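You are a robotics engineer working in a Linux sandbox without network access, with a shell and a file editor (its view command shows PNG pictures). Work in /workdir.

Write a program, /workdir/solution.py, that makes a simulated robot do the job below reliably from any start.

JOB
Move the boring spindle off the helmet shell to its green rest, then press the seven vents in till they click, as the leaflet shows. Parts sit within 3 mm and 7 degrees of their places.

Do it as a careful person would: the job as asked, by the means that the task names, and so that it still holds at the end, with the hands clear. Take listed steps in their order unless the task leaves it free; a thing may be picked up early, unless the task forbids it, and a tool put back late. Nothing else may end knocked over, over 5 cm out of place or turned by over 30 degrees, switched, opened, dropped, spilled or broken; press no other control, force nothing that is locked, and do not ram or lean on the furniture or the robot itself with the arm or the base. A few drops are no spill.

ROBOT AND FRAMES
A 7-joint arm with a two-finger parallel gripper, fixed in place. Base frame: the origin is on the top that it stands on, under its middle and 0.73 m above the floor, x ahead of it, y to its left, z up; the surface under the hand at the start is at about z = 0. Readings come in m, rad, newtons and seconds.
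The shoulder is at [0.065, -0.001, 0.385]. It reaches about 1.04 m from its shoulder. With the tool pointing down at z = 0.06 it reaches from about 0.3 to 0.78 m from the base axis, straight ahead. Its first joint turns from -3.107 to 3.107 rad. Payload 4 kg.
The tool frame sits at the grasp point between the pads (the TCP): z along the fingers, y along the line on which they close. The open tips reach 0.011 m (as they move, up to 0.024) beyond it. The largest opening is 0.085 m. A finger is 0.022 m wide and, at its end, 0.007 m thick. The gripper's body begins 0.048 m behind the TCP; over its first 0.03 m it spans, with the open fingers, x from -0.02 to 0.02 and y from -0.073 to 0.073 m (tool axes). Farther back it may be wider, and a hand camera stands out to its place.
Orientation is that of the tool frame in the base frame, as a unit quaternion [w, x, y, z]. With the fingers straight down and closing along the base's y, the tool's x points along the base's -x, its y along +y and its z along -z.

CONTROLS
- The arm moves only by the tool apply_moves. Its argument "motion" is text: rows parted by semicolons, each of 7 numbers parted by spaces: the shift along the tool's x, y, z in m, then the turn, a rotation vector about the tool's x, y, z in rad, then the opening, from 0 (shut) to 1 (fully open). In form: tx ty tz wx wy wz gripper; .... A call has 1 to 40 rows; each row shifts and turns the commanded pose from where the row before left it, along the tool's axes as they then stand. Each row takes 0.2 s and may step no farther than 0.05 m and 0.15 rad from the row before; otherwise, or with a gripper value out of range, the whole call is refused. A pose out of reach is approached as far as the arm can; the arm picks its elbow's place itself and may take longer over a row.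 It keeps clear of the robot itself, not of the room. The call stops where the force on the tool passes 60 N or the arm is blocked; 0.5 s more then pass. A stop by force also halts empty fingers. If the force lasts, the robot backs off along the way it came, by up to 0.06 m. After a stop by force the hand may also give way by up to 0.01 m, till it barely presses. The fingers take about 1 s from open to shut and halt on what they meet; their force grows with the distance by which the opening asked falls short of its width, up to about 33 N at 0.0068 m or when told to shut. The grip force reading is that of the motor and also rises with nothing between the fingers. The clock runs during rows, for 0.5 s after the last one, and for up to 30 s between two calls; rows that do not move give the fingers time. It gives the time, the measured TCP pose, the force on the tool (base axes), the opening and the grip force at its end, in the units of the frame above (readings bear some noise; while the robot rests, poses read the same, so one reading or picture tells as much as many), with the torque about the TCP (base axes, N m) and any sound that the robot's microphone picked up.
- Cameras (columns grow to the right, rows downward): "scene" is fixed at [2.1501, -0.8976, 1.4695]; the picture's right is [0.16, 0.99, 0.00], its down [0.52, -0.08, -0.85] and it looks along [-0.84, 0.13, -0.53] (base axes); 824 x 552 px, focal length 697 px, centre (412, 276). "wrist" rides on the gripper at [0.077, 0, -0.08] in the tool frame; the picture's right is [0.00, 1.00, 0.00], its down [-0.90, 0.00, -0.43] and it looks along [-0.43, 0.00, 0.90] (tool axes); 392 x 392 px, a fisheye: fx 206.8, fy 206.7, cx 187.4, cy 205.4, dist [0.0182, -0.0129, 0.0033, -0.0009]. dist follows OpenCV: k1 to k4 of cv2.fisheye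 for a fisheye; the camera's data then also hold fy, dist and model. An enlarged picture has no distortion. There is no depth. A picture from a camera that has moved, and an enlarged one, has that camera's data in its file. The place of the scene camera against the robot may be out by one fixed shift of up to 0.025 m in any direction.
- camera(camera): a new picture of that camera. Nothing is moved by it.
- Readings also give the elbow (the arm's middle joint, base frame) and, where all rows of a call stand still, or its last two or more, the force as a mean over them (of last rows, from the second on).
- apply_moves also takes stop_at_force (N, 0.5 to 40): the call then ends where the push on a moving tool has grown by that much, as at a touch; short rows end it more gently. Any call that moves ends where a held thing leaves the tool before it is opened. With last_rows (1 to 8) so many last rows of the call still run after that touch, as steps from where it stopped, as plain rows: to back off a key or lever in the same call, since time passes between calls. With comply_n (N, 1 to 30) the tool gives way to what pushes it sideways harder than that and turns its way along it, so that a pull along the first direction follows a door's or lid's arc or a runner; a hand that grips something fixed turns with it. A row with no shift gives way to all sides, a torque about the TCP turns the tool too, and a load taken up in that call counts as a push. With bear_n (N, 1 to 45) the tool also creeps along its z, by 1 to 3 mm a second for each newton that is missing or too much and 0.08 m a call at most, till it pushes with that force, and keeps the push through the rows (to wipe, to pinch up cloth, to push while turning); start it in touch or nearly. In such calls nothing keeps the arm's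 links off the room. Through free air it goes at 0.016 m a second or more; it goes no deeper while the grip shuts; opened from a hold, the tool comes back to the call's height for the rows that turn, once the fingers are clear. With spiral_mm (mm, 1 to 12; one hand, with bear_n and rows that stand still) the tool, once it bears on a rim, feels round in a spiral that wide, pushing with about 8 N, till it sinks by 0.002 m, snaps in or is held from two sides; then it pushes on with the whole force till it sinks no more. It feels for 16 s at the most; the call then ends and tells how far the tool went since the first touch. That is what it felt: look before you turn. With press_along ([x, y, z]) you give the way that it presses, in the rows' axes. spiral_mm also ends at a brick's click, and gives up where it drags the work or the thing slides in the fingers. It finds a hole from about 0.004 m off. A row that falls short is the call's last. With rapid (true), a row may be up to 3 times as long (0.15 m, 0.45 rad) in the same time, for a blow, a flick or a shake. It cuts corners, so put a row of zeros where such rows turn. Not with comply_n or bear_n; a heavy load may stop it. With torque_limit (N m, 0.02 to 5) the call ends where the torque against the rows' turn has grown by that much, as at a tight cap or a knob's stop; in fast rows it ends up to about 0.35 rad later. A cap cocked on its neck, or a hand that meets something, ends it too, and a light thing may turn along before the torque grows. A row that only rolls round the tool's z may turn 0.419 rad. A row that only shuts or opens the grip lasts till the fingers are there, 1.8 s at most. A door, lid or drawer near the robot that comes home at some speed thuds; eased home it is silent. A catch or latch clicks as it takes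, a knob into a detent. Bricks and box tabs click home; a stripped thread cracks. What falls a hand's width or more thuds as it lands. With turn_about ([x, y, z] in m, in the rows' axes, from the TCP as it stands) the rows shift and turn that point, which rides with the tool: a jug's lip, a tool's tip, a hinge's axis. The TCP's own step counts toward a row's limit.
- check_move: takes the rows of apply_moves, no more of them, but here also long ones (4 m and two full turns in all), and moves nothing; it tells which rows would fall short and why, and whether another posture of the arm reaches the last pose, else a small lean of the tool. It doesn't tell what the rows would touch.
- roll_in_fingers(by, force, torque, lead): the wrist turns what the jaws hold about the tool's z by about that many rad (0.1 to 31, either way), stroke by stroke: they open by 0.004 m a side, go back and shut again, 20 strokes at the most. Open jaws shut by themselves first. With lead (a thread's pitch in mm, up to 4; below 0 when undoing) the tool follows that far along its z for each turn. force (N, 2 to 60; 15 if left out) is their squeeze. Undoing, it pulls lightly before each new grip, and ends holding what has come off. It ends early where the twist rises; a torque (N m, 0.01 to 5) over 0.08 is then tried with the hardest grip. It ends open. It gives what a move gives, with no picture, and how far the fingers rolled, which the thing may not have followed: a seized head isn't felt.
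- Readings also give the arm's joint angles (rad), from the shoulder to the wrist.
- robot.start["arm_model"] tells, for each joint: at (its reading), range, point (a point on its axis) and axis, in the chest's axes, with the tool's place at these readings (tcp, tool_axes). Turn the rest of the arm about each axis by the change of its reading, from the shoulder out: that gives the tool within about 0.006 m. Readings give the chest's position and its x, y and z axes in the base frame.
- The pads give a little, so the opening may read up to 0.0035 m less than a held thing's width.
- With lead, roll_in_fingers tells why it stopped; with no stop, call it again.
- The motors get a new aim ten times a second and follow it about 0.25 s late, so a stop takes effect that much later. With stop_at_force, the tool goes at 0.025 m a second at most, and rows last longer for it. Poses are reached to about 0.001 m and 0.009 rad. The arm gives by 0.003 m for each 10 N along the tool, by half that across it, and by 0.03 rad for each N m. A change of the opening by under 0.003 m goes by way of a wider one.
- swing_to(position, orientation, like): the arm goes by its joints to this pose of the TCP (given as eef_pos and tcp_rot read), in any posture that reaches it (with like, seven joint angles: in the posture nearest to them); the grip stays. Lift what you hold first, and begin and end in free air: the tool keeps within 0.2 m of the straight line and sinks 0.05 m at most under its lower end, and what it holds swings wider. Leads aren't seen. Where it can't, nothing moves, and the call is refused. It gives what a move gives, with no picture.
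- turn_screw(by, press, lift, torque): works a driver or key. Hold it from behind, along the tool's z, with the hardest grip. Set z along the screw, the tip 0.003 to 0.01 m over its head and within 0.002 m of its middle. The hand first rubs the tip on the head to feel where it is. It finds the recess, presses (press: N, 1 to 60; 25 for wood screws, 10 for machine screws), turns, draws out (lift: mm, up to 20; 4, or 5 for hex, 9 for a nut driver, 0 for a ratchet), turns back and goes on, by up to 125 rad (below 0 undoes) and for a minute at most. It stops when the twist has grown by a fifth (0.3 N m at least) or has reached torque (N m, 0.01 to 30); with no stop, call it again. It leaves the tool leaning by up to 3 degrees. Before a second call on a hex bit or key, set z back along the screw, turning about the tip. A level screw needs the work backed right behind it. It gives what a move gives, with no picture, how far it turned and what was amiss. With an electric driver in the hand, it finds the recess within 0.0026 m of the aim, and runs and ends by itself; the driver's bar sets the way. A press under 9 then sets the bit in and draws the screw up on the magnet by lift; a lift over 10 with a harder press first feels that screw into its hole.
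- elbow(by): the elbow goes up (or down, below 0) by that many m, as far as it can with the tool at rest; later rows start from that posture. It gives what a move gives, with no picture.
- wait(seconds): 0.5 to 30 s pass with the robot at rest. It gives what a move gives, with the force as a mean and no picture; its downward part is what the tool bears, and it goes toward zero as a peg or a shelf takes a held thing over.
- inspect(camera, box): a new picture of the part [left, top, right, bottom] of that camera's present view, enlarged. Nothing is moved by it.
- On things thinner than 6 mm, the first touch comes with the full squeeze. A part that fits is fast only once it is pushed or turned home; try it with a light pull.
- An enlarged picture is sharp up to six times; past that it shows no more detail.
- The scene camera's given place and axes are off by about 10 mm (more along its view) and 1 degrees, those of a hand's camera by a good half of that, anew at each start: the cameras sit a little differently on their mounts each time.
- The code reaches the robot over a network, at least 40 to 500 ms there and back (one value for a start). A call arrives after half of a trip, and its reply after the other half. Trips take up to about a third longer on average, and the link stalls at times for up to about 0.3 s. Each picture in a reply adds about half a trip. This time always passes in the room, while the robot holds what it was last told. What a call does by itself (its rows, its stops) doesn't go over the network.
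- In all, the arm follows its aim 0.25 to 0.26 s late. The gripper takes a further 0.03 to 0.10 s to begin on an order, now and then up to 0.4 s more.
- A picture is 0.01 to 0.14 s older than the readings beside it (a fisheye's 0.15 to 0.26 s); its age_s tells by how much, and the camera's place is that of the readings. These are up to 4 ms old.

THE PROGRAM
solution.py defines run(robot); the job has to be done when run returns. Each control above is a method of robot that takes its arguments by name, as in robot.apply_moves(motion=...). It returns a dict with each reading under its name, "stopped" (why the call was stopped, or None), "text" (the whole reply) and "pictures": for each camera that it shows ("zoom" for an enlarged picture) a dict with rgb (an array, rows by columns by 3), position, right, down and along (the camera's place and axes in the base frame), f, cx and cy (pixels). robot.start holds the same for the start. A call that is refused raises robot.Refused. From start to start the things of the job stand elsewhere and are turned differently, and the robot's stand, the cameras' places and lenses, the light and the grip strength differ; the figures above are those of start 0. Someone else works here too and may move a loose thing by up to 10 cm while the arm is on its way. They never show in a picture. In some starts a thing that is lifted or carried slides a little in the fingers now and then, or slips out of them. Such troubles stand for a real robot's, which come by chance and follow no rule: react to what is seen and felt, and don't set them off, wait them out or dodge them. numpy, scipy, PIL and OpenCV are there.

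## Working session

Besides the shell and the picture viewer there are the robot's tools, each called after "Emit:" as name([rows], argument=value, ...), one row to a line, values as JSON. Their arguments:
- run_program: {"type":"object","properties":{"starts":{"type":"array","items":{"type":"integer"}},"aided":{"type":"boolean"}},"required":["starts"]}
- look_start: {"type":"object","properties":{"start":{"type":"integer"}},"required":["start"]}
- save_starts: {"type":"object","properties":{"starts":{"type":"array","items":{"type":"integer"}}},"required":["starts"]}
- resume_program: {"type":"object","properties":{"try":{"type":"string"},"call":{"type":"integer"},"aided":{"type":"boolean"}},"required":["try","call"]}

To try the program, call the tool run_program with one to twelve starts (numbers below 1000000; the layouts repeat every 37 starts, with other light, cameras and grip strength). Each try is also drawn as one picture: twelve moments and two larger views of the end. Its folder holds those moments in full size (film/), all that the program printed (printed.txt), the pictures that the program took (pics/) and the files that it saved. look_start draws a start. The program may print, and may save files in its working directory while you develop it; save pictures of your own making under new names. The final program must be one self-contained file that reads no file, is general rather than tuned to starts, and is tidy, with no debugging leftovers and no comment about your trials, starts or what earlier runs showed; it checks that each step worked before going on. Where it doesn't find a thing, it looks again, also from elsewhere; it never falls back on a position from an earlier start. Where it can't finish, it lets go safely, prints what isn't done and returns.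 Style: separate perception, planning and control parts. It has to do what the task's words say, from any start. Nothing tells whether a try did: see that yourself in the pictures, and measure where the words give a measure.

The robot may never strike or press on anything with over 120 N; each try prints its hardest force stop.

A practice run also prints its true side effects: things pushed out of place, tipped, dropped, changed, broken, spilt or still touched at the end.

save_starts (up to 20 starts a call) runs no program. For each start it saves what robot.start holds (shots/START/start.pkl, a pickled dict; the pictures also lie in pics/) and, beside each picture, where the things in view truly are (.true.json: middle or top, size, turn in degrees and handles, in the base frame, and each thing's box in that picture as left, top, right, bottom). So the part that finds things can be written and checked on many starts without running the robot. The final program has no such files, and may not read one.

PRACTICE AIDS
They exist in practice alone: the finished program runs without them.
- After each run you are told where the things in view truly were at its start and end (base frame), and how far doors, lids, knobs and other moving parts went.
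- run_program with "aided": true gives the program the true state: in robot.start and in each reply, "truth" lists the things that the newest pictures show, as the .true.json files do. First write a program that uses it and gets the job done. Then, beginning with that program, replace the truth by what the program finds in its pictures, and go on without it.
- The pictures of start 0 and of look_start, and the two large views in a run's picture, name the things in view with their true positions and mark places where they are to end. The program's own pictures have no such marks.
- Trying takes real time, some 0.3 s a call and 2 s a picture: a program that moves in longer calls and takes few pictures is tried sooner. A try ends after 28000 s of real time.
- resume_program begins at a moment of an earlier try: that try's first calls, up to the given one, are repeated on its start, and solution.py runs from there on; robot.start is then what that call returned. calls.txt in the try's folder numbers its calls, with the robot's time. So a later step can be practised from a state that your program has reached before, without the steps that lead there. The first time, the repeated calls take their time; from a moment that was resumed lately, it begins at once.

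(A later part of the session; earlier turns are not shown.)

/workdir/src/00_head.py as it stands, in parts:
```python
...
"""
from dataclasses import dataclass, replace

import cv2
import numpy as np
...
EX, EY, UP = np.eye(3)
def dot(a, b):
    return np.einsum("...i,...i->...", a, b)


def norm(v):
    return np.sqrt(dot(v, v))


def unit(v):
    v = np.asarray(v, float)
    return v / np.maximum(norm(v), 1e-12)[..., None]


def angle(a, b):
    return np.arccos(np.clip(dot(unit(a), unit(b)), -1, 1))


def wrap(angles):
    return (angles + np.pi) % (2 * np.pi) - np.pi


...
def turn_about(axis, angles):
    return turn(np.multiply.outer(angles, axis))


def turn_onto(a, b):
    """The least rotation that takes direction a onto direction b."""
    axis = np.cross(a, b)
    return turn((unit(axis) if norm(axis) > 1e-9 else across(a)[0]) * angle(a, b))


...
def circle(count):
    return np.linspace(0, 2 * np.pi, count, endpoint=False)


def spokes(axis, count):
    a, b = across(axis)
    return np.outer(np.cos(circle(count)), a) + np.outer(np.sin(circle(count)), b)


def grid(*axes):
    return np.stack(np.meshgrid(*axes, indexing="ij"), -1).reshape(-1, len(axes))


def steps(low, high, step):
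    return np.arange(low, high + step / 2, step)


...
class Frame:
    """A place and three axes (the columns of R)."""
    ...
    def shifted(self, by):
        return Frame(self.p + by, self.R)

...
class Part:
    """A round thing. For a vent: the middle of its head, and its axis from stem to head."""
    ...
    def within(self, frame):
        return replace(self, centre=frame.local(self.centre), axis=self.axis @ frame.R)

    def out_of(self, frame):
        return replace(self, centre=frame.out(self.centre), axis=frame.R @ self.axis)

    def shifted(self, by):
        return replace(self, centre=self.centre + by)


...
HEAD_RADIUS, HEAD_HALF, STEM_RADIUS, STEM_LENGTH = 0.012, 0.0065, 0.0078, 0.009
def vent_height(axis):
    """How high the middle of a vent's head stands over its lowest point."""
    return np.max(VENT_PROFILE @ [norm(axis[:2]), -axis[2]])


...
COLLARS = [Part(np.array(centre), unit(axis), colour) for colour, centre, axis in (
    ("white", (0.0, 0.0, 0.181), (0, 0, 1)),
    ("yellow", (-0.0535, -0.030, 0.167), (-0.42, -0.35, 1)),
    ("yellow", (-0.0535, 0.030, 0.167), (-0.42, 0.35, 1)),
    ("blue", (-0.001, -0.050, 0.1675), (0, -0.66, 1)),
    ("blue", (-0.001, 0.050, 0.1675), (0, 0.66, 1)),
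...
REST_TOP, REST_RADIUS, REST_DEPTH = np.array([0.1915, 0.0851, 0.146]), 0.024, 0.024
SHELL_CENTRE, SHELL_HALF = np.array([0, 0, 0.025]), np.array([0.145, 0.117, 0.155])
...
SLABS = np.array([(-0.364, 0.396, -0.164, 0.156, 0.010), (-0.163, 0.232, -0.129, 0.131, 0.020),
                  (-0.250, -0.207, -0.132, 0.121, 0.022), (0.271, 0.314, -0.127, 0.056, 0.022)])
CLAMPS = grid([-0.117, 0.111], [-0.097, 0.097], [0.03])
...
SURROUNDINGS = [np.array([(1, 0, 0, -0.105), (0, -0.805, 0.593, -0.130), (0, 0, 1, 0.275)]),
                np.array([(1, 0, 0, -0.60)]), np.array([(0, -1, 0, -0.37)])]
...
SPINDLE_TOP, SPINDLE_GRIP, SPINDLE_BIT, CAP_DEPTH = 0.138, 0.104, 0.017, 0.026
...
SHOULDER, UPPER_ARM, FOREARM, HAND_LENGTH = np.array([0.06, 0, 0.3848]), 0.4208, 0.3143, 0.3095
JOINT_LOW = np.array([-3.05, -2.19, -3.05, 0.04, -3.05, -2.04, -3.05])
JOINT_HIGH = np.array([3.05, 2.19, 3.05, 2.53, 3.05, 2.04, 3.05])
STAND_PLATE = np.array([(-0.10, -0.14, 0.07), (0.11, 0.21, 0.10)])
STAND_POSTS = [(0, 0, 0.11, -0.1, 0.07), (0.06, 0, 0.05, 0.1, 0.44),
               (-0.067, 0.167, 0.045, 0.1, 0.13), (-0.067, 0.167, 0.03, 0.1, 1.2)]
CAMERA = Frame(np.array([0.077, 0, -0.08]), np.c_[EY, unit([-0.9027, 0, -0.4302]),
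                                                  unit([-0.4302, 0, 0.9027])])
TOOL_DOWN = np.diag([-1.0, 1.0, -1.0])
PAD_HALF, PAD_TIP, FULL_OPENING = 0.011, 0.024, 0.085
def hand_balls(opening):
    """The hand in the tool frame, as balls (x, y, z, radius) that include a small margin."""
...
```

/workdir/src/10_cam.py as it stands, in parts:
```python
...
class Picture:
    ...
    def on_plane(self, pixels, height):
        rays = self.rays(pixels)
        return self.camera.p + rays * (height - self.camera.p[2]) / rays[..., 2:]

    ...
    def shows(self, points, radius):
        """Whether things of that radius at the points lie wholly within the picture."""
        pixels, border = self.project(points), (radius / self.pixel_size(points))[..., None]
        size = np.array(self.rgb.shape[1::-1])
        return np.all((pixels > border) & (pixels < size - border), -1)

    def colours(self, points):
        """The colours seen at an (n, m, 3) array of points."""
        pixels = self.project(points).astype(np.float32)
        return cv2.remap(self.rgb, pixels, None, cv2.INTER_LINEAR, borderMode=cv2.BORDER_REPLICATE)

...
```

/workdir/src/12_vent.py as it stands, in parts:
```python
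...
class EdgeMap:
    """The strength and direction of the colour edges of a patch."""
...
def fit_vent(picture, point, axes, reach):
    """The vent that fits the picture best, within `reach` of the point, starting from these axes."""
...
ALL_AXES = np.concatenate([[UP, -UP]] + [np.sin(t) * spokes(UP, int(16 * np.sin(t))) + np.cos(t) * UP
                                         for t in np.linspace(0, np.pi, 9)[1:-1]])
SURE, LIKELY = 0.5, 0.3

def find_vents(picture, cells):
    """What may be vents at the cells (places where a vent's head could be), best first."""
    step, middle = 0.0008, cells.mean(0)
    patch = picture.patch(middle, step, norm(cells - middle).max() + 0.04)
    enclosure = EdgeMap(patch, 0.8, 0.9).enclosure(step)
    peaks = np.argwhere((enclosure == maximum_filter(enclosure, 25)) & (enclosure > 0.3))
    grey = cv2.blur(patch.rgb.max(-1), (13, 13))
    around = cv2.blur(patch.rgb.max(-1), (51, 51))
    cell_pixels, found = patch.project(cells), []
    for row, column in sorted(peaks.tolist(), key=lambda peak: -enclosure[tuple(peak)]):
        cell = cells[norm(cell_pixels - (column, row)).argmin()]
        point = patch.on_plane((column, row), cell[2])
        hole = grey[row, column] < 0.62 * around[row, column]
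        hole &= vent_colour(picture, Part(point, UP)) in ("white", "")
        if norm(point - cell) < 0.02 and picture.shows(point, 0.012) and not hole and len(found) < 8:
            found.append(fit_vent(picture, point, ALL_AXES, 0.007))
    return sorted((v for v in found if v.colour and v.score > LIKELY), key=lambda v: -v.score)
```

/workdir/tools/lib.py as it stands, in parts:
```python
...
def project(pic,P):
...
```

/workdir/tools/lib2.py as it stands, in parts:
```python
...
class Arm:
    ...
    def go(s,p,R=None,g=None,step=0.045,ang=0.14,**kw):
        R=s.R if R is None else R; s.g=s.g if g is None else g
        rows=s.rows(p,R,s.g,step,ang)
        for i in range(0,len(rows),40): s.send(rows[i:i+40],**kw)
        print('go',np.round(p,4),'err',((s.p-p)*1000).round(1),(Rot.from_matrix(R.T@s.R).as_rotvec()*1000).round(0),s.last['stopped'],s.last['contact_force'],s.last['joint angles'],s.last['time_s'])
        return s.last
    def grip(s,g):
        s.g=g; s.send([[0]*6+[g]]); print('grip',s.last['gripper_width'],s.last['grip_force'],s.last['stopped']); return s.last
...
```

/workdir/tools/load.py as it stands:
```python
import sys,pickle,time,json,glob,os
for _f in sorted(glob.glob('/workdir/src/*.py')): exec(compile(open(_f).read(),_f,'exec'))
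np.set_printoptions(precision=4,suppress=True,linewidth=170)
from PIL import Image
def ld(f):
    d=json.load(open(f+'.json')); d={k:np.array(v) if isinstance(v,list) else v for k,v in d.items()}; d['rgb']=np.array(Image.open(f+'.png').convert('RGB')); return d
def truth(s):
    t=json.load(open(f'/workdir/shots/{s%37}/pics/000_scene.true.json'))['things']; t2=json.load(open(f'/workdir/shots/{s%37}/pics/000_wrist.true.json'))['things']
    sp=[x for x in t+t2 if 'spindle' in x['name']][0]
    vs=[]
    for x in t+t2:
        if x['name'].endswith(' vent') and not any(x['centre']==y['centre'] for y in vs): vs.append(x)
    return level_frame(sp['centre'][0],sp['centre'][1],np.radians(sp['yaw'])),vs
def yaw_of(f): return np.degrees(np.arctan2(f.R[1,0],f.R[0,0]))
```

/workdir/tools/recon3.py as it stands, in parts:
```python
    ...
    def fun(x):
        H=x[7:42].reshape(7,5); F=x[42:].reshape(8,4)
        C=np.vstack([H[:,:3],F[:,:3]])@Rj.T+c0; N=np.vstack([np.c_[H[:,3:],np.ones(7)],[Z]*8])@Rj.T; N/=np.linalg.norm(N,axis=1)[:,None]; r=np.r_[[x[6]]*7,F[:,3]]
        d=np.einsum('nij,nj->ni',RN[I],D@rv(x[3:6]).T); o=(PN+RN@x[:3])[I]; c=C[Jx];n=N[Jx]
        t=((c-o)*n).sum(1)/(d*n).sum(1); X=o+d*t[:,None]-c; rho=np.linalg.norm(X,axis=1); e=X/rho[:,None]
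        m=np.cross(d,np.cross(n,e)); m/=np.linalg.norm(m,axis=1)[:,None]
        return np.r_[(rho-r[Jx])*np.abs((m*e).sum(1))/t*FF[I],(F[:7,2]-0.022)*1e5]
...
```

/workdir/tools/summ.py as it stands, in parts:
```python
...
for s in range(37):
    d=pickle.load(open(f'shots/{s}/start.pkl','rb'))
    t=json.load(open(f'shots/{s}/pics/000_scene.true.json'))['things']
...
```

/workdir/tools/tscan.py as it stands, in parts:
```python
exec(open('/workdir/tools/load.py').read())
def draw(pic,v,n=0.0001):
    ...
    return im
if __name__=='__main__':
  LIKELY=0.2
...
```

View /workdir/view/a.png

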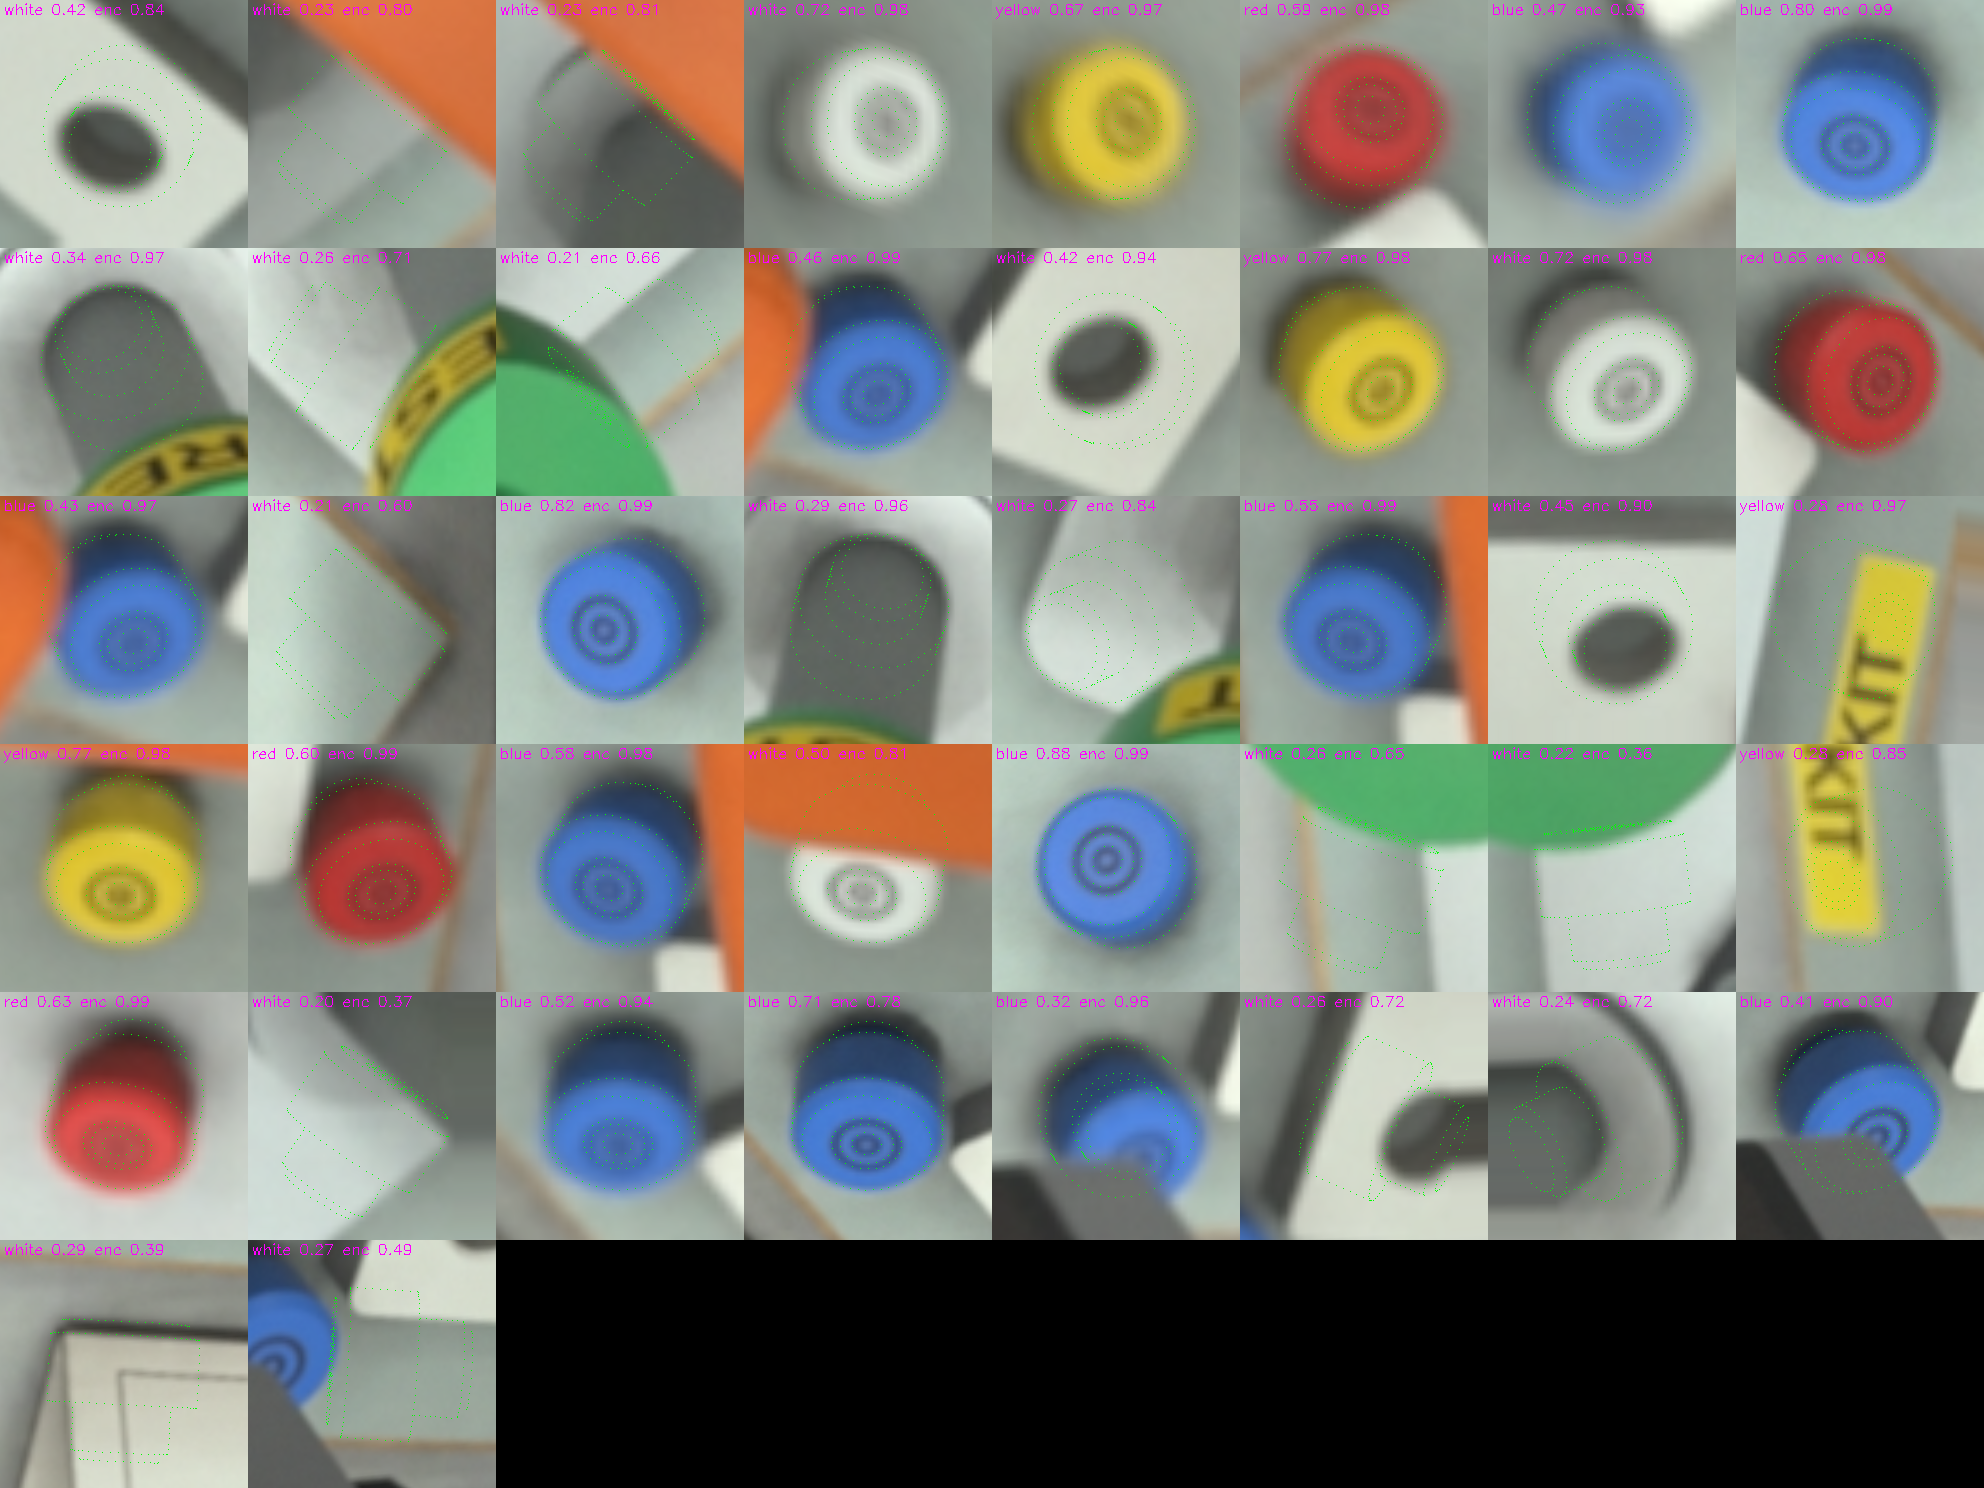

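```bash
cd /workdir; python - <<'EOF'
s=open('src/12_vent.py').read()
a=s.index('def find_vents(')
s=s[:a]+'''def find_vents(picture, cells, holes):
    """What may be vents at the cells (places where a vent's head could be), best first.
    Empty rack holes, which look much like a stem, are left out."""
    step, middle = 0.0008, cells.mean(0)
    patch = picture.patch(middle, step, norm(cells - middle).max() + 0.04)
    enclosure = EdgeMap(patch, 0.8, 0.9).enclosure(step)
    peaks = np.argwhere((enclosure == maximum_filter(enclosure, 25)) & (enclosure > 0.6))
    inside, outside = (np.median(picture.colours(holes[:, None] + r * spokes(UP, 12)).max(-1), 1)
                       for r in (0.005, 0.016))
    empty = patch.project(holes[inside < 0.55 * outside])
    cell_pixels, found = patch.project(cells), []
    for row, column in sorted(peaks.tolist(), key=lambda peak: -enclosure[tuple(peak)]):
        cell = cells[norm(cell_pixels - (column, row)).argmin()]
        point = patch.on_plane((column, row), cell[2])
        if norm(point - cell) < 0.02 and picture.shows(point, 0.012) and len(found) < 8:
            vent = fit_vent(picture, point, ALL_AXES, 0.007)
            hole = vent.colour == "white" and any(norm(empty - patch.project(vent.centre)) < 0.012 / step)
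            if vent.colour and vent.score > LIKELY and not hole:
                found.append(vent)
    return sorted(found, key=lambda v: -v.score)


'''
open('src/12_vent.py','w').write(s)
s=open('src/00_head.py').read()
s=s.replace("""(-0.067, 0.167, 0.045, 0.1, 0.13), (-0.067, 0.167, 0.03, 0.1, 1.2)]""","""(-0.067, 0.167, 0.045, 0.1, 0.13), (-0.067, 0.167, 0.03, 0.1, 0.9),
               (-0.067, 0.167, 0.08, 0.86, 1.2)]""")
s=s.replace("from dataclasses import dataclass, replace\n","from dataclasses import dataclass, replace\nfrom itertools import islice\n")
open('src/00_head.py','w').write(s)
EOF
cat > src/20_plan.py <<'EOF'
# ======================================================================================
# Planning
# ======================================================================================

def beyond(gaps):
    """The signed distance from a box-like body, given the gaps beyond its pairs of faces."""
    return np.sqrt(sum(np.maximum(gap, 0) ** 2 for gap in gaps)) + np.minimum(np.max(gaps, 0), 0)


def box_distance(xyz, low, high):
    return beyond([np.maximum(a - v, v - b) for v, a, b in zip(xyz, low, high)])


def post_distance(xyz, x, y, radius, low, high):
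    return beyond([np.hypot(xyz[0] - x, xyz[1] - y) - radius, np.maximum(low - xyz[2], xyz[2] - high)])


class World:
    """The obstacles: the fixtures, the spindle where it stands, loose and seated vents."""

    def __init__(self, jig):
        self.jig = jig
        self.spindle = jig.out(COLLARS[0].centre)
        self.loose, self.seated = [], []

    def floor(self, points):
        """The height of the table, board, plate or rack under the points."""
        x, y, _ = np.moveaxis(self.jig.local(points), -1, 0)[..., None]
        x0, x1, y0, y1, top = SLABS.T
        return np.max(top * (x > x0) * (x < x1) * (y > y0) * (y < y1), -1)

    def distance(self, points, ignore=None):
        """How far the points are from the nearest obstacle other than the one to ignore."""
        base = np.ascontiguousarray(points.reshape(-1, 3).T)
        local = np.ascontiguousarray(self.jig.local(base.T).T)
        scaled = (local.T - SHELL_CENTRE) / SHELL_HALF
        found = [base[2], (norm(scaled) - 1) * norm(scaled) / norm(scaled / SHELL_HALF),
                 post_distance(local, *REST_TOP[:2], REST_RADIUS, REST_TOP[2] - REST_DEPTH, REST_TOP[2]),
                 post_distance(local, *REST_TOP[:2], 0.014, 0, REST_TOP[2]),
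                 box_distance(base, *STAND_PLATE)]
        found += [post_distance(base, *post) for post in STAND_POSTS]
        found += [np.max(faces[:, :3] @ local - faces[:, 3:], 0) for faces in SURROUNDINGS]
        found += [box_distance(local, (x0, y0, -1), (x1, y1, top)) for x0, x1, y0, y1, top in SLABS]
        found += [norm(local.T - clamp) - 0.02 for clamp in CLAMPS]
        found += [norm(base.T - vent.centre) - 0.015 for vent in self.loose + self.seated
                  if vent is not ignore]
        if self.spindle is not None and self.spindle is not ignore:
            x, y, foot = self.spindle
            found.append(post_distance(base, x, y, 0.035, foot, foot + SPINDLE_TOP))
        return np.min(found, 0).reshape(points.shape[:-1])

    def settled(self, vent, eye):
        """The vent moved along the line of sight onto the surface under it, if that is near."""
        ray = unit(vent.centre - eye)
        gap = self.floor(vent.centre) + vent_height(vent.axis) - vent.centre[2]
        return vent.shifted(ray * gap / ray[2]) if abs(gap) < 0.004 else vent

    def in_sight(self, eye, points):
        share = np.linspace(0.035 / norm(eye - points), 1, 18).T[..., None]
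        return self.distance(points[:, None] + share * (eye - points)[:, None]).min(1) > 0.011

    def cells(self, xs, ys):
        """Places on the jig frame's grid where the head of a loose vent could be."""
        points = self.jig.out(grid(xs, ys, [0]))
        points[:, 2] = self.floor(points) + 0.014
        fixtures = World(self.jig)
        return points[fixtures.distance(points) > 0.004]


def clear_of_hand(tool, opening, points):
    """Whether the hand's camera has the points in its view and not behind the fingers."""
    rays = unit(tool.local(points) - CAMERA.p)
    balls = hand_balls(opening)
    balls = balls[balls[:, 2] > -0.06]
    offsets = balls[:, :3] - CAMERA.p
    hidden = angle(rays[:, None], offsets) < np.arcsin(balls[:, 3] / norm(offsets)) + 0.05
    return ~hidden.any(1) & (angle(rays, CAMERA.R[:, 2]) < 0.85)


def arm_chain(q):
    """The elbow, the wrist and the forearm's axes at the joint angles q."""
    upper = turn_about(UP, q[..., 0]) @ turn_about(EY, q[..., 1])
    fore = upper @ turn_about(-UP, q[..., 2]) @ turn_about(EY, q[..., 3])
    elbow = SHOULDER + UPPER_ARM * upper[..., 2]
    return elbow, elbow + FOREARM * fore[..., 2], fore


def tool_at(q):
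    _, wrist, fore = arm_chain(q)
    R = fore @ turn_about(-UP, q[..., 4]) @ turn_about(EY, q[..., 5]) @ turn_about(UP, np.pi - q[..., 6])
    return Frame(wrist + HAND_LENGTH * R[..., 2], R)


def postures(tool, twist, flip):
    """The joint angles for tool poses, given the third joint's angle and the sign of the
    sixth; and how far they are from the ends of their ranges (below 0: out of reach)."""
    reach = tool.p - HAND_LENGTH * tool.R[..., 2] - SHOULDER
    cosine = (dot(reach, reach) - UPPER_ARM ** 2 - FOREARM ** 2) / (2 * UPPER_ARM * FOREARM)
    bend = np.arccos(np.clip(cosine, -1, 1))
    ahead, aside = FOREARM * np.sin(bend) * np.cos(twist), -FOREARM * np.sin(bend) * np.sin(twist)
    level = dot(reach[..., :2], reach[..., :2]) - aside ** 2
    out = np.sqrt(np.maximum(level, 0))
    q = np.zeros((*out.shape, 7))
    q[..., 0] = np.arctan2(reach[..., 1], reach[..., 0]) - np.arctan2(aside, out)
    q[..., 1] = np.arctan2(out, reach[..., 2]) - np.arctan2(ahead, UPPER_ARM + FOREARM * np.cos(bend))
    q[..., 2], q[..., 3] = twist, bend
    rest = np.swapaxes(arm_chain(q)[2], -1, -2) @ tool.R
    q[..., 4] = -np.arctan2(flip * rest[..., 1, 2], flip * rest[..., 0, 2])
    q[..., 5] = flip * np.arccos(np.clip(rest[..., 2, 2], -1, 1))
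    q[..., 6] = np.pi - np.arctan2(flip * rest[..., 2, 1], -flip * rest[..., 2, 0])
    q = wrap(q)
    room = np.minimum(q - JOINT_LOW, JOINT_HIGH - q).min(-1)
    return q, np.minimum(np.minimum(room, bend - 0.2), 4 * (out - 0.08))


def hand_points(tool, balls):
    return tool.p[..., None, :] + balls[:, :3] @ np.swapaxes(tool.R, -1, -2)


def arm_clearance(world, q):
    """The least gap between the arm's links and the world, or the upper arm and the hand."""
    elbow, wrist, _ = arm_chain(q)
    links = [SHOULDER + t * (elbow - SHOULDER) for t in (0.4, 0.55, 0.7, 0.85)]
    links += [elbow + t * (wrist - elbow) for t in np.linspace(0, 0.85, 6)]
    links = np.stack(links, -2)
    hand = hand_points(tool_at(q), np.array([(0, 0, 0), (0, 0, -0.1), (0.06, 0, -0.12)]))
    own = norm(hand[..., None, :] - links[..., None, :4, :]).min((-1, -2)) - 0.13
    return np.minimum(world.distance(links).min(-1) - 0.06, own)


def clearance(world, q, balls):
    hand = world.distance(hand_points(tool_at(q), balls)) - balls[:, 3]
    return np.minimum(hand.min(-1), arm_clearance(world, q))


def travel_time(a, b):
    return np.abs(a - b).max(-1) / 0.34 + 0.7


def plan_route(world, start, goal, opening):
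    """Postures that lead from start to goal with room to spare, or None."""
    balls = np.r_[hand_balls(opening), [(0, 0, PAD_TIP, 0.018)]]
    ends = np.array([start, goal])
    end_room = clearance(world, ends, balls)

    def free(q):
        wanted = np.minimum(0.7 * end_room, end_room) - 0.002 + 0.06 * np.abs(q[:, None] - ends).max(-1)
        return clearance(world, q, balls) > np.minimum(wanted.min(1), 0.035)

    def passable(a, b):
        return free(np.linspace(a, b, 3 + int(np.abs(a - b).max() / 0.035))).all()

    if passable(start, goal):
        return [start, goal]
    chance = np.random.default_rng(0)
    nodes = [ends]
    for q in ends:
        tool = tool_at(q)
        shifts = np.r_[np.outer([0.05, 0.1, 0.17, 0.25, 0.35], UP), np.outer([-0.05, -0.12], tool.R[:, 2]),
                       chance.normal([0, 0, 0.15], 0.1, (25, 3))]
        nodes.append(postures(tool.shifted(shifts), q[2], np.sign(q[5]))[0])
    blend = start + chance.random((200, 1)) * (goal - start)
    blend += chance.normal([0, -0.3, 0, -0.1, 0, 0, 0], 0.35, (200, 7)) * np.linspace(0.3, 2, 200)[:, None]
    nodes = np.concatenate(nodes + [blend])
    usable = np.all((nodes > JOINT_LOW + 0.05) & (nodes < JOINT_HIGH - 0.05), 1) & free(nodes)
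    usable &= (nodes[:, 3] > 0.25) & (np.abs(nodes[:, 5]) > 0.15)
    usable[:2] = True
    nodes = nodes[usable]
    costs = travel_time(nodes[:, None], nodes) + 0.5 * norm(nodes[:, None] - nodes) ** 1.5
    passed = set()
    for _ in range(500):
        before = dijkstra(costs, indices=1, return_predecessors=True)[1]
        if before[0] < 0:
            break
        route = [0]
        while route[-1] != 1:
            route.append(before[route[-1]])
        for a, b in zip(route, route[1:]):
            if (a, b) not in passed and not passable(nodes[a], nodes[b]):
                costs[a, b] = costs[b, a] = 0
                break
            passed.add((a, b))
        else:
            return list(nodes[route])
    return None


@dataclass
class Station:
    """A tool pose to work at, the pose from which it is approached in a straight line, and
    the arm's posture there."""
    pose: Frame
    entry: Frame
    posture: np.ndarray
    opening: float
    cost: float
    index: int


TWISTS, FLIPS = grid([0, 0.5, -0.5, 1, -1, 1.5, -1.5], [1, -1]).T


def stations(world, now, poses, costs, backs=0.0, opening=FULL_OPENING, ignore=None, margin=0.0):
    """Those of the poses that the hand and arm can take, cheapest first. `backs` are the
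    shifts from the poses to their entries; `now` is the arm's posture."""
    backs = np.broadcast_to(backs, poses.p.shape)
    balls = hand_balls(opening)
    points = hand_points(poses, balls)
    gaps = np.min([world.distance(points + t * backs[:, None], ignore) for t in (0, 0.2, 0.5, 1)], 0)
    gaps -= balls[:, 3] + margin
    fingers, body = gaps[:, balls[:, 3] < 0.02].min(1), gaps[:, balls[:, 3] >= 0.02].min(1)
    costs = costs + 0.5 * np.clip(1 - fingers / 0.003, 0, 1) + 2 * np.clip(1 - body / 0.025, 0, 1) ** 2
    keep = np.flatnonzero((fingers > 0) & (body > 0.002))
    if not len(keep):
        return []
    tools = Frame(poses.p[keep, None], poses.R[keep, None])
    (inner, inner_room), (outer, outer_room) = (
        postures(tools.shifted(t * backs[keep, None]), TWISTS, FLIPS) for t in (0, 1))
    room = np.minimum(inner_room, outer_room)
    room = np.minimum(room, np.minimum(np.abs(inner[..., 5]), np.abs(outer[..., 5])) - 0.2)
    total = (costs[keep, None] + 0.12 * travel_time(now, outer) + 0.3 * np.abs(TWISTS)
             + 2 * np.clip(1 - room / 0.3, 0, 1) ** 2)
    total[(room < 0.06) | (np.abs(inner - outer).max(-1) > 0.9)] = np.inf
    order = np.argsort(total, None)[:min(1500, np.isfinite(total).sum())]
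    if not len(order):
        return []
    rows, columns = np.unravel_index(order, total.shape)
    gap = np.minimum(*(arm_clearance(world, q[rows, columns]) for q in (inner, outer)))
    total = total[rows, columns] + 2 * np.clip(1 - gap / 0.04, 0, 1) ** 2
    found = {}
    for k in np.argsort(total):
        index = keep[rows[k]]
        if gap[k] > margin and index not in found and len(found) < 40:
            pose = Frame(poses.p[index], poses.R[index])
            found[index] = Station(pose, pose.shifted(backs[index]), outer[rows[k], columns[k]],
                                   opening, total[k], index)
    return list(found.values())


def vantages(world, now, eyes, yaws, costs=0.0):
    """Stations with the tool upright and the camera at one of the eyes; costs by eye and yaw."""
    R = np.tile(turn_about(UP, yaws) @ TOOL_DOWN, (len(eyes), 1, 1))
    poses = Frame(np.repeat(eyes, len(yaws), 0) - R @ CAMERA.p, R)
    costs = np.broadcast_to(costs, (len(eyes), len(yaws))).ravel()
    return stations(world, now, poses, costs, margin=0.025)


WIDE, NARROW = 0.042, 0.031
PAD_CORNERS = grid([-PAD_HALF, PAD_HALF], [0], [PAD_TIP])
FINGERS_ALONG = np.array([0, 0, 1.0])


def fingertip_lead(centres, direction):
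    """How far the fingertips reach past a vent's head middle along a direction (tool frame)."""
    return np.max([dot(corner - centres, direction) for corner in PAD_CORNERS], 0)


def insertable(held):
    """Whether a vent that is held so (tool frame) can be pressed home."""
    return (angle(-held.axis, FINGERS_ALONG) < 0.8 and abs(held.axis[1]) < 0.3
            and fingertip_lead(held.centre, -held.axis) < HEAD_HALF + 0.001)


def grasps(vent, floor):
    """Tool poses that pinch the vent, and their costs. The cheapest hold it ready for its
    hole; dearer ones let it be stood up or laid on its side, for a new grip."""
    closings = np.r_[spokes(vent.axis, 24), [vent.axis, -vent.axis]]
    closings = closings[np.abs(closings[:, 2]) < 0.3]
    steepest = unit(closings * closings[:, 2:] - UP)
    R = np.stack([np.cross(closings, steepest), closings, steepest], -1)
    R = (R[:, None] @ turn_about(EY, np.radians(steps(-60, 60, 5)))).reshape(-1, 3, 3)
    axes, downs = vent.axis @ R, -R[:, 2]
    lean = angle(-axes, FINGERS_ALONG)
    endwise = np.abs(axes[:, 1]) > 0.5
    centres = grid(steps(-0.009, 0.009, 0.001), [0], steps(0.014, 0.027, 0.0005))
    line = centres[:, None] + axes[:, None, None] * np.linspace(-HEAD_HALF, 0.0043, 12)[:, None]
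    inside = np.minimum(PAD_HALF - np.abs(line[..., 0]), PAD_TIP - line[..., 2])
    hold = np.clip(inside / 0.001, 0, 1).mean(-1) + 20 * np.clip(inside, 0, 0.005).mean(-1)
    hold -= 3 * np.abs(centres[:, 0])
    hold[fingertip_lead(centres, downs[:, None]) > vent.centre[2] - floor - 0.0022] = 0
    sides = unit(FINGERS_ALONG - axes * axes[:, 2:])
    purposes = ((lean < 0.72, -axes, HEAD_HALF - 0.0012, 1.5 * lean ** 2),
                ((lean > 0.5) & (lean < 0.98), -axes, 0.013, 2.5 + lean),
                ((lean > 0.9) & (lean < 2.3), sides, 0.0095, 5 + np.abs(lean - 1.6) + endwise))
    places, turns, costs = [], [], []
    for suits, direction, lead, cost in purposes:
        merit = hold * (fingertip_lead(centres, direction[:, None]) < lead)
        use = suits & (merit.max(1) > 0.45)
        middle = vent.centre - np.outer(endwise * STEM_LENGTH / 2, vent.axis)
        places.append((middle - np.einsum("nij,nj->ni", R, centres[merit.argmax(1)]))[use])
        turns.append(R[use])
        costs.append((cost + 3 * (1 - merit.max(1)) + 2 * np.abs(R[:, 2, 1]))[use])
    return Frame(np.concatenate(places), np.concatenate(turns)), np.concatenate(costs)


def grasp_stations(world, now, vent, failed=()):
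    """Ways to pick the vent up, cheapest first; those like the failed poses come late."""
    poses, costs = grasps(vent, min(world.floor(vent.centre), vent.centre[2] - vent_height(vent.axis)))
    for pose in failed:
        alike = np.einsum("nij,ij->n", poses.R, pose.R) > 2.85
        costs = costs + 3 * (alike & (norm(poses.p - pose.p) < 0.02))
    found = []
    for opening, extra in ((WIDE, 0.0), (NARROW, 0.7)):
        if not found or found[0].cost > 1.5:
            found += stations(world, now, poses, costs + extra, -0.055 * poses.R[..., 2], opening, vent)
    return sorted(found, key=lambda station: station.cost)


def tool_for(held, target, like):
    """The tool pose that brings the held vent to the target with the least turn from `like`."""
    R = turn_onto(like @ held.axis, target.axis) @ like
    return Frame(target.centre - R @ held.centre, R)


def placings(held, target):
    """Tool poses all round the target's axis that bring the held vent there."""
    R = turn_about(target.axis, circle(24)) @ turn_onto(held.axis, target.axis)
    return Frame(target.centre - R @ held.centre, R)


def seat_stations(world, now, held, seat):
    poses = placings(held, seat)
    return stations(world, now, poses, 0.5 * angle(poses.R[..., 2], -UP), 0.035 * seat.axis,
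                    0.036, margin=-0.0015)


def put_down_stations(world, now, held):
    """Ways to stand or lay the held vent in a free place from which it can be gripped anew,
    each with the vent as it will lie."""
    spots = world.jig.out(grid(steps(-0.35, 0.4, 0.05), [-0.21, -0.25], [0]))
    spots = spots[world.distance(spots + 0.05 * UP) > 0.045]
    spots = spots[np.all([norm(spots - vent.centre) > 0.09 for vent in world.loose] + [spots[:, 2] == 0], 0)]
    unhandy = 8 * np.abs(norm((spots - SHOULDER)[:, :2]) - 0.46) + norm(spots - tool_at(now).p)
    targets, poses, costs = [], [], []
    for k in np.argsort(unhandy)[:6]:
        for axis in np.r_[[UP], spokes(UP, 8) @ world.jig.R.T]:
            target = Part(spots[k] + UP * (vent_height(axis) + 0.001), axis, held.colour)
            ring = placings(held, target)
            rolls_to_edge = abs(axis @ world.jig.R[:, 0])
            for p, R in zip(ring.p, ring.R):
                if R[2, 2] < -0.45 and abs(R[2, 1]) < 0.3:
                    targets.append(target)
                    poses.append((p, R))
                    costs.append(unhandy[k] + 4 * (1 - axis[2]) + rolls_to_edge + 3 * abs(R[2, 1]))
    if not poses:
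        return
    poses = Frame(*map(np.array, zip(*poses)))
    prospects, dear = {}, []
    for station in stations(world, now, poses, np.array(costs), 0.04 * UP, 0.036, margin=-0.001):
        target = targets[station.index]
        if target not in prospects:
            next_grips = grasp_stations(world, station.posture, target)
            prospects[target] = next_grips[0].cost if next_grips else np.inf
        if prospects[target] < 4.5:
            yield station, target
        else:
            dear.append((station, target))
    yield from sorted(dear, key=lambda pair: prospects[pair[1]])


def search_stations(world, now, cells, weights, visited):
    """Vantages over the table, by how much weight of the cells they show from above."""
    eyes = world.jig.out(grid(steps(-0.45, 0.45, 0.1), steps(-0.34, 0.16, 0.1), [0.3, 0.43]))
    eyes = eyes[np.all([norm(eyes - eye) > 0.03 for eye in visited] + [world.distance(eyes) > 0.08], 0)]
    cells, weights = cells[::1 + len(cells) // 300], weights[::1 + len(cells) // 300]
    gains = np.zeros(len(eyes))
    for k, eye in enumerate(eyes):
        under = angle(eye - cells, UP) < 0.55
        if under.any():
            gains[k] = weights[under] @ world.in_sight(eye, cells[under])
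    useful = gains > 0
    if not useful.any():
        return []
    return vantages(world, now, eyes[useful], circle(8), -2 * np.log(gains[useful, None]))


EOF
cat > tools/tplan.py <<'EOF'
exec(open('/workdir/tools/load.py').read())
def truth_vents(s):
    J,V=truth(s); out=[]
    for x in V:
        t=np.radians(x['tilt']); a=np.radians(x['yaw'])
        ax=np.array([np.sin(t)*np.cos(a),np.sin(t)*np.sin(a),np.cos(t)])
        out.append(Part(np.array(x['centre'])+ax*0.0045,ax,x['name'].split()[0]))
    return J,out
if __name__=='__main__':
  for s in map(int,sys.argv[1:]) if len(sys.argv)>1 else range(37):
    J,V=truth_vents(s); w=World(J); w.spindle=J.out(REST_TOP); w.loose=list(V)
    d=pickle.load(open(f'shots/{s}/start.pkl','rb')); qm=np.array(d['joint angles'])
    T=Frame(np.array(d['eef_pos']),Rotation.from_quat(np.roll(d['tcp_rot'],-1)).as_matrix())
    q=postures(T,qm[2],np.sign(qm[5]))[0]; assert np.abs(q-qm).max()<0.08,(q,qm)
    t0=time.time(); o=f'{s:2d}'; tt=0
    def go(st):
        global q,tt
        r=plan_route(w,q,st.posture,WIDE); q=st.posture
        if r is None: return 'NOROUTE'
        t=sum(travel_time(a,b) for a,b in zip(r,r[1:])); tt+=t
        return f'{len(r)-1}'
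    for c in COLLARS:
        vs=[v for v in w.loose if v.colour==c.colour]
        if not vs: o+=' | -'; continue
        v=vs[0]; o+=f' | {v.colour[0]}{np.degrees(angle(v.axis,UP)):.0f}'
        for _ in range(4):
            st=grasp_stations(w,q,v)
            if not st: o+=' NOGRASP'; w.loose.remove(v); break
            st=st[0]; held=v.within(st.pose); o+=f' c{st.cost:.1f} f{np.degrees(angle(-held.axis,UP)):.0f}{"n" if st.opening<WIDE else ""} r'+go(st); w.loose.remove(v)
            if insertable(held):
                seat=c.shifted(c.axis*HEAD_HALF).out_of(J); ss=seat_stations(w,q,held,seat)
                o+=(','+go(ss[0]) if ss else ' NOSEAT'); w.seated.append(seat); break
            p=next(put_down_stations(w,q,held),None)
            if p is None: o+=' NOPUT'; break
            o+=','+go(p[0])+' put'; v=p[1]; w.loose.append(v)
    print(o,f' [{time.time()-t0:.0f}s, travel {tt:.0f}]',flush=True)
EOF
timeout 550 python tools/tplan.py 0 3 8 12 19 24 28 14
```

```text
 0 | w0 c2.1 f40 rNOROUTE,2 | y0 c1.3 f10 r2 NOSEAT | y0 c1.0 f0 rNOROUTE,NOROUTE | b0 c1.1 f0 r2 NOSEAT | b0 c2.0 f5 rNOROUTE,2 | r0 c3.1 f35 r3,3 | r12 c1.5 f1 r2 NOSEAT  [20s, travel 34]
 3 | w0 c1.1 f0 r2,NOROUTE | y0 c0.7 f0 r2 NOSEAT | y0 c1.6 f35 r3,NOROUTE | b180 c8.3 f120 rNOROUTE,2 put c4.0 f55 r3,3 put c1.1 f0 r3 NOSEAT | b0 c1.4 f10 r3,3 | r90 c6.1 f115 r3,2 put c4.0 f55 r2,1 put c3.6 f55 r1,1 put c3.6 f55 r1,1 put | r180 c8.6 f120 r3,2 put c4.0 f55 r2,3 put c1.1 f0 r2 NOSEAT  [29s, travel 117]
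 8 | w0 c1.2 f15 r1,2 | y0 c1.2 f10 r2 NOSEAT | y0 c1.0 f0 rNOROUTE,NOROUTE | b0 c1.1 f5 r3,NOROUTE | b0 c1.3 f0 r2,2 | r0 c1.8 f35 r2,2 | r0 c1.1 f10 r2 NOSEAT  [16s, travel 42]
12 | w0 c1.5 f5 r2,NOROUTE | y0 c2.1 f35 r2,2 | y180 c8.3 f120 r2,2 put c4.0 f35 r2,3 put c1.1 f0 r2,NOROUTE | b0 c1.0 f0 r2,NOROUTE | - | r90 c4.5 f55 r2,2 put c3.7 f40 r2,2 put c1.0 f0 r2,2 | r0 c2.3 f35 r2,2  [16s, travel 83]
19 | w0 c1.3 f0 r3,NOROUTE | y11 c1.1 f1 r2,5 | y0 c1.1 f0 r2,NOROUTE | b0 c1.2 f15 r2,NOROUTE | b0 c1.8 f20 rNOROUTE,2 | r0 c1.9 f30 r2,NOROUTE | r0 c0.7 f0 r1 NOSEAT  [16s, travel 43]
24 | w0 c1.6 f25 r1,2 | y0 c2.4 f35 r4,2 | y0 c1.1 f0 r2,NOROUTE | b0 c1.0 f0 r2,NOROUTE | b0 c1.4 f5 r2,3 | r90 c7.6 f90 r4,3 put c4.2 f40 r2,2 put c1.0 f0 r2,2 | r0 c0.7 f0 r1 NOSEAT  [15s, travel 79]
28 | w0 c1.4 f0 r2,NOROUTE | y0 c0.9 f0 r2 NOSEAT | y0 c1.0 f5 rNOROUTE,NOROUTE | b0 c1.0 f0 r2 NOSEAT | b90 c5.6 f55n r4,NOROUTE put c3.6 f55 r1,1 put c3.6 f55 r1,1 put c3.6 f55 r1,1 put | r0 NOGRASP | r0 c1.4 f5 r2 NOSEAT  [13s, travel 33]
14 | w0 c1.6 f30 rNOROUTE,NOROUTE | y0 c1.6 f30 r1,1 | y0 c1.2 f15 r2,NOROUTE | b0 c1.5 f10 r2,2 | b0 c2.0 f0 r2,2 | r0 c1.0 f5 r2,NOROUTE | r0 c1.7 f30 r3,NOROUTE  [16s, travel 42]
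```

```bash
cd /workdir; cat > /tmp/d.py <<'EOF'
import sys; sys.argv=['x']
exec(open('/workdir/tools/tplan.py').read().split("if __name__")[0])
J,V=truth_vents(8); w=World(J); w.spindle=J.out(REST_TOP); w.loose=list(V)
q=np.array([0,0.4,0,1.4,0,1.3,0])
for c in COLLARS:
    seat=c.shifted(c.axis*HEAD_HALF).out_of(J)
    held=Part(np.array([0,0,0.019]),-UP)
    P=placings(held,seat); b=hand_balls(0.036); g=w.distance(hand_points(P,b))-b[:,3]
    print(c.colour,w.distance(J.out(c.centre)[None]),g.min(1).max(),g.min(1).min(),len(seat_stations(w,q,held,seat)))
    for s in seat_stations(w,q,held,seat)[:1]:
        print(s.posture, tool_at(s.posture).p-s.entry.p, clearance(w,s.posture[None],b), plan_route(w,q,s.posture,WIDE) is not None)
EOF
python /tmp/d.py
```

```text
white [0.001] 0.003259093123899429 0.0026671371522588136 24
[0.0254 0.4112 0.     1.9328 0.     0.7976 0.2364] [ 0. -0. -0.] [0.0375] True
yellow [0.0031] 0.005003051568251066 0.0045101145683417035 0
yellow [0.0031] 0.005003051568251066 0.004510114568341668 24
[ 0.5987  0.5939  0.      1.8551  0.5154  1.0166 -0.2409] [0. 0. 0.] [0.0352] True
blue [0.002] 0.003571653437874741 0.003233109262967774 24
[-0.6705  0.4027  0.      2.3925 -1.1824  0.6326 -0.8688] [-0.  0. -0.] [0.0379] True
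blue [0.002] 0.003571653437874741 0.003233109262967774 24
[ 0.3211  0.9185  0.      1.201   0.2493  1.5557 -0.3933] [0. 0. 0.] [0.036] True
red [0.0016] 0.0035786310195190865 0.0027542995474517983 24
[-0.4942  0.6599  0.      1.7175 -0.483   1.1027 -0.3932] [ 0. -0.  0.] [0.0342] True
red [0.0016] 0.003006424494771548 -0.04334001472675403 0
```

```bash
cd /workdir; python - <<'EOF'
s=open('src/20_plan.py').read()
s=s.replace("for t in (0.4, 0.55, 0.7, 0.85)]","for t in (0.5, 0.62, 0.75, 0.87)]")
s=s.replace('''def grasps(vent, floor):
    """Tool poses that pinch the vent, and their costs. The cheapest hold it ready for its
    hole; dearer ones let it be stood up or laid on its side, for a new grip."""''','''def grasps(vent, floor, seating):
    """Tool poses that pinch the vent, and their costs. The cheapest hold it ready for its
    hole (`seating` is the cost of that by LEANS); dearer ones let it be stood up or laid on
    its side, for a new grip."""''')
s=s.replace('''    lean = angle(-axes, FINGERS_ALONG)
''','''    lean = np.arctan2(axes[:, 0], -axes[:, 2])
''')
a=s.index("    purposes = ((lean"); b=s.index("        middle = vent.centre - np.outer")
s=s[:a]+'''    purposes = ((-axes, HEAD_HALF - 0.0012, np.interp(lean, LEANS, seating, 99, 99) + lean ** 2),
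                (-axes, 0.013, 3 + np.abs(lean)), (sides, 0.0095, 6 + sides[:, 0] ** 2 + endwise))
    places, turns, costs = [], [], []
    for direction, lead, cost in purposes:
        merit = hold * (fingertip_lead(centres, direction[:, None]) < lead)
        use = (direction[:, 0] < 0.66) & (direction[:, 2] > 0.55) & (merit.max(1) > 0.45) & (cost < 20)
'''+s[b:]
s=s.replace("def grasp_stations(world, now, vent, failed=()):","def grasp_stations(world, now, vent, seating, failed=()):")
s=s.replace('''    poses, costs = grasps(vent, min(world.floor(vent.centre), vent.centre[2] - vent_height(vent.axis)))
''','''    floor = min(world.floor(vent.centre), vent.centre[2] - vent_height(vent.axis))
    poses, costs = grasps(vent, floor, seating)
''')
s=s.replace('''def put_down_stations(world, now, held):''','''def seating_costs(world, seat):
    """How awkward it is to press a vent home that leans in the fingers by each of LEANS."""
    costs = []
    for lean in LEANS:
        axis = np.array([np.sin(lean), 0, -np.cos(lean)])
        centre = PAD_CORNERS[int(lean < 0)] + axis * 0.005 if abs(lean) > 0.3 else FINGERS_ALONG * 0.021
        found = seat_stations(world, None, Part(centre, axis), seat)
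        costs.append(found[min(2, len(found) - 1)].cost + (len(found) < 3) if found else 99)
    return np.array(costs) - min(min(costs), 20)


def put_down_stations(world, now, held, seating):''')
s=s.replace("grasp_stations(world, station.posture, target)","grasp_stations(world, station.posture, target, seating)")
s=s.replace("FINGERS_ALONG = np.array([0, 0, 1.0])\n","FINGERS_ALONG = np.array([0, 0, 1.0])\nLEANS = np.linspace(-0.72, 0.72, 13)\n")
s=s.replace('''    total = (costs[keep, None] + 0.12 * travel_time(now, outer) + 0.3 * np.abs(TWISTS)
             + 2 * np.clip(1 - room / 0.3, 0, 1) ** 2)
''','''    total = costs[keep, None] + 0.3 * np.abs(TWISTS) + 2 * np.clip(1 - room / 0.3, 0, 1) ** 2
    if now is not None:
        total += 0.12 * travel_time(now, outer)
''')
s=s.replace("if prospects[target] < 4.5:","if prospects[target] < 6:")
s=s.replace("if not found or found[0].cost > 1.5:","if not found or found[0].cost > 2.5:")
open('src/20_plan.py','w').write(s)
s=open('tools/tplan.py').read()
s=s.replace("        for _ in range(4):","        seat=c.shifted(c.axis*HEAD_HALF).out_of(J); sc=seating_costs(w,seat)\n        for _ in range(4):").replace("grasp_stations(w,q,v)","grasp_stations(w,q,v,sc)").replace("put_down_stations(w,q,held)","put_down_stations(w,q,held,sc)").replace("f{np.degrees(angle(-held.axis,UP)):.0f}","f{np.degrees(np.arctan2(held.axis[0],-held.axis[2])):.0f}")
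open('tools/tplan.py','w').write(s)
EOF
export OMP_NUM_THREADS=1; (timeout 560 python tools/tplan.py $(seq 0 2 36) > /tmp/a.txt 2>&1 & timeout 560 python tools/tplan.py $(seq 1 2 36) > /tmp/b.txt 2>&1; wait); sort -n /tmp/a.txt /tmp/b.txt
```

```text
                                                  ^^^^^^^^^^^^^^^^^^^^^^^
                                                  ^^^^^^^^^^^^^^^^^^^^^^^
    q=postures(T,qm[2],np.sign(qm[5]))[0]; assert np.abs(q-qm).max()<0.08,(q,qm)
    q=postures(T,qm[2],np.sign(qm[5]))[0]; assert np.abs(q-qm).max()<0.08,(q,qm)
  File "/workdir/tools/tplan.py", line 14, in <module>
  File "/workdir/tools/tplan.py", line 14, in <module>
 0 | w0 c2.2 f40 r1,2 | y0 c1.4 f30 r2,2 | y0 c1.2 f-5 r3,3 | b0 c1.5 f20 r2,2 | b0 c2.6 f-5 r3,2 | r0 c2.9 f-35 r3,3 | r12 c1.9 f-20 r2,2  [9s, travel 74]
AssertionError: (array([ 1.498 ,  0.0292,  1.271 ,  1.5976, -0.028 ,  1.5354,  2.9134]), array([ 2.089, -0.449,  1.271,  1.625,  0.428,  1.649,  2.328]))
AssertionError: (array([ 1.5908,  0.0396,  1.314 ,  1.5705, -0.0383,  1.561 ,  2.8629]), array([ 2.1  , -0.372,  1.314,  1.597,  0.36 ,  1.637,  2.363]))
Traceback (most recent call last):
Traceback (most recent call last):
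10 | w0 c2.0 f5 r2,3 | y0 c1.7 f20 r2,2 | y0 c1.3 f-20 r3,2 | b12 NOGRASP | b180 NOGRASP | r0 c1.5 f35 r2,2 | r0 c1.3 f-30 r1,2  [6s, travel 47]
12 | w0 c1.5 f5 r1,2 | y0 c2.0 f35 r2,2 | y180 c9.0 f-120 r2,2 put c4.5 f-35 r2,2 put c1.1 f-35 r1,2 | b0 c1.1 f0 r2,2 | - | r90 c5.3 f55 r2,3 put c1.2 f0 r2,2 | r0 c2.1 f40 r2,3  [8s, travel 88]
14 | w0 c1.7 f30 r1,2 | y0 c1.5 f35 r1,1 | y0 c1.3 f-20 r2,2 | b0 c1.5 f20 r2,2 | b0 c2.2 f0 r2,2 | r0 c1.3 f5 r2,2 | r0 c1.5 f-30 r2,3  [6s, travel 70]
```

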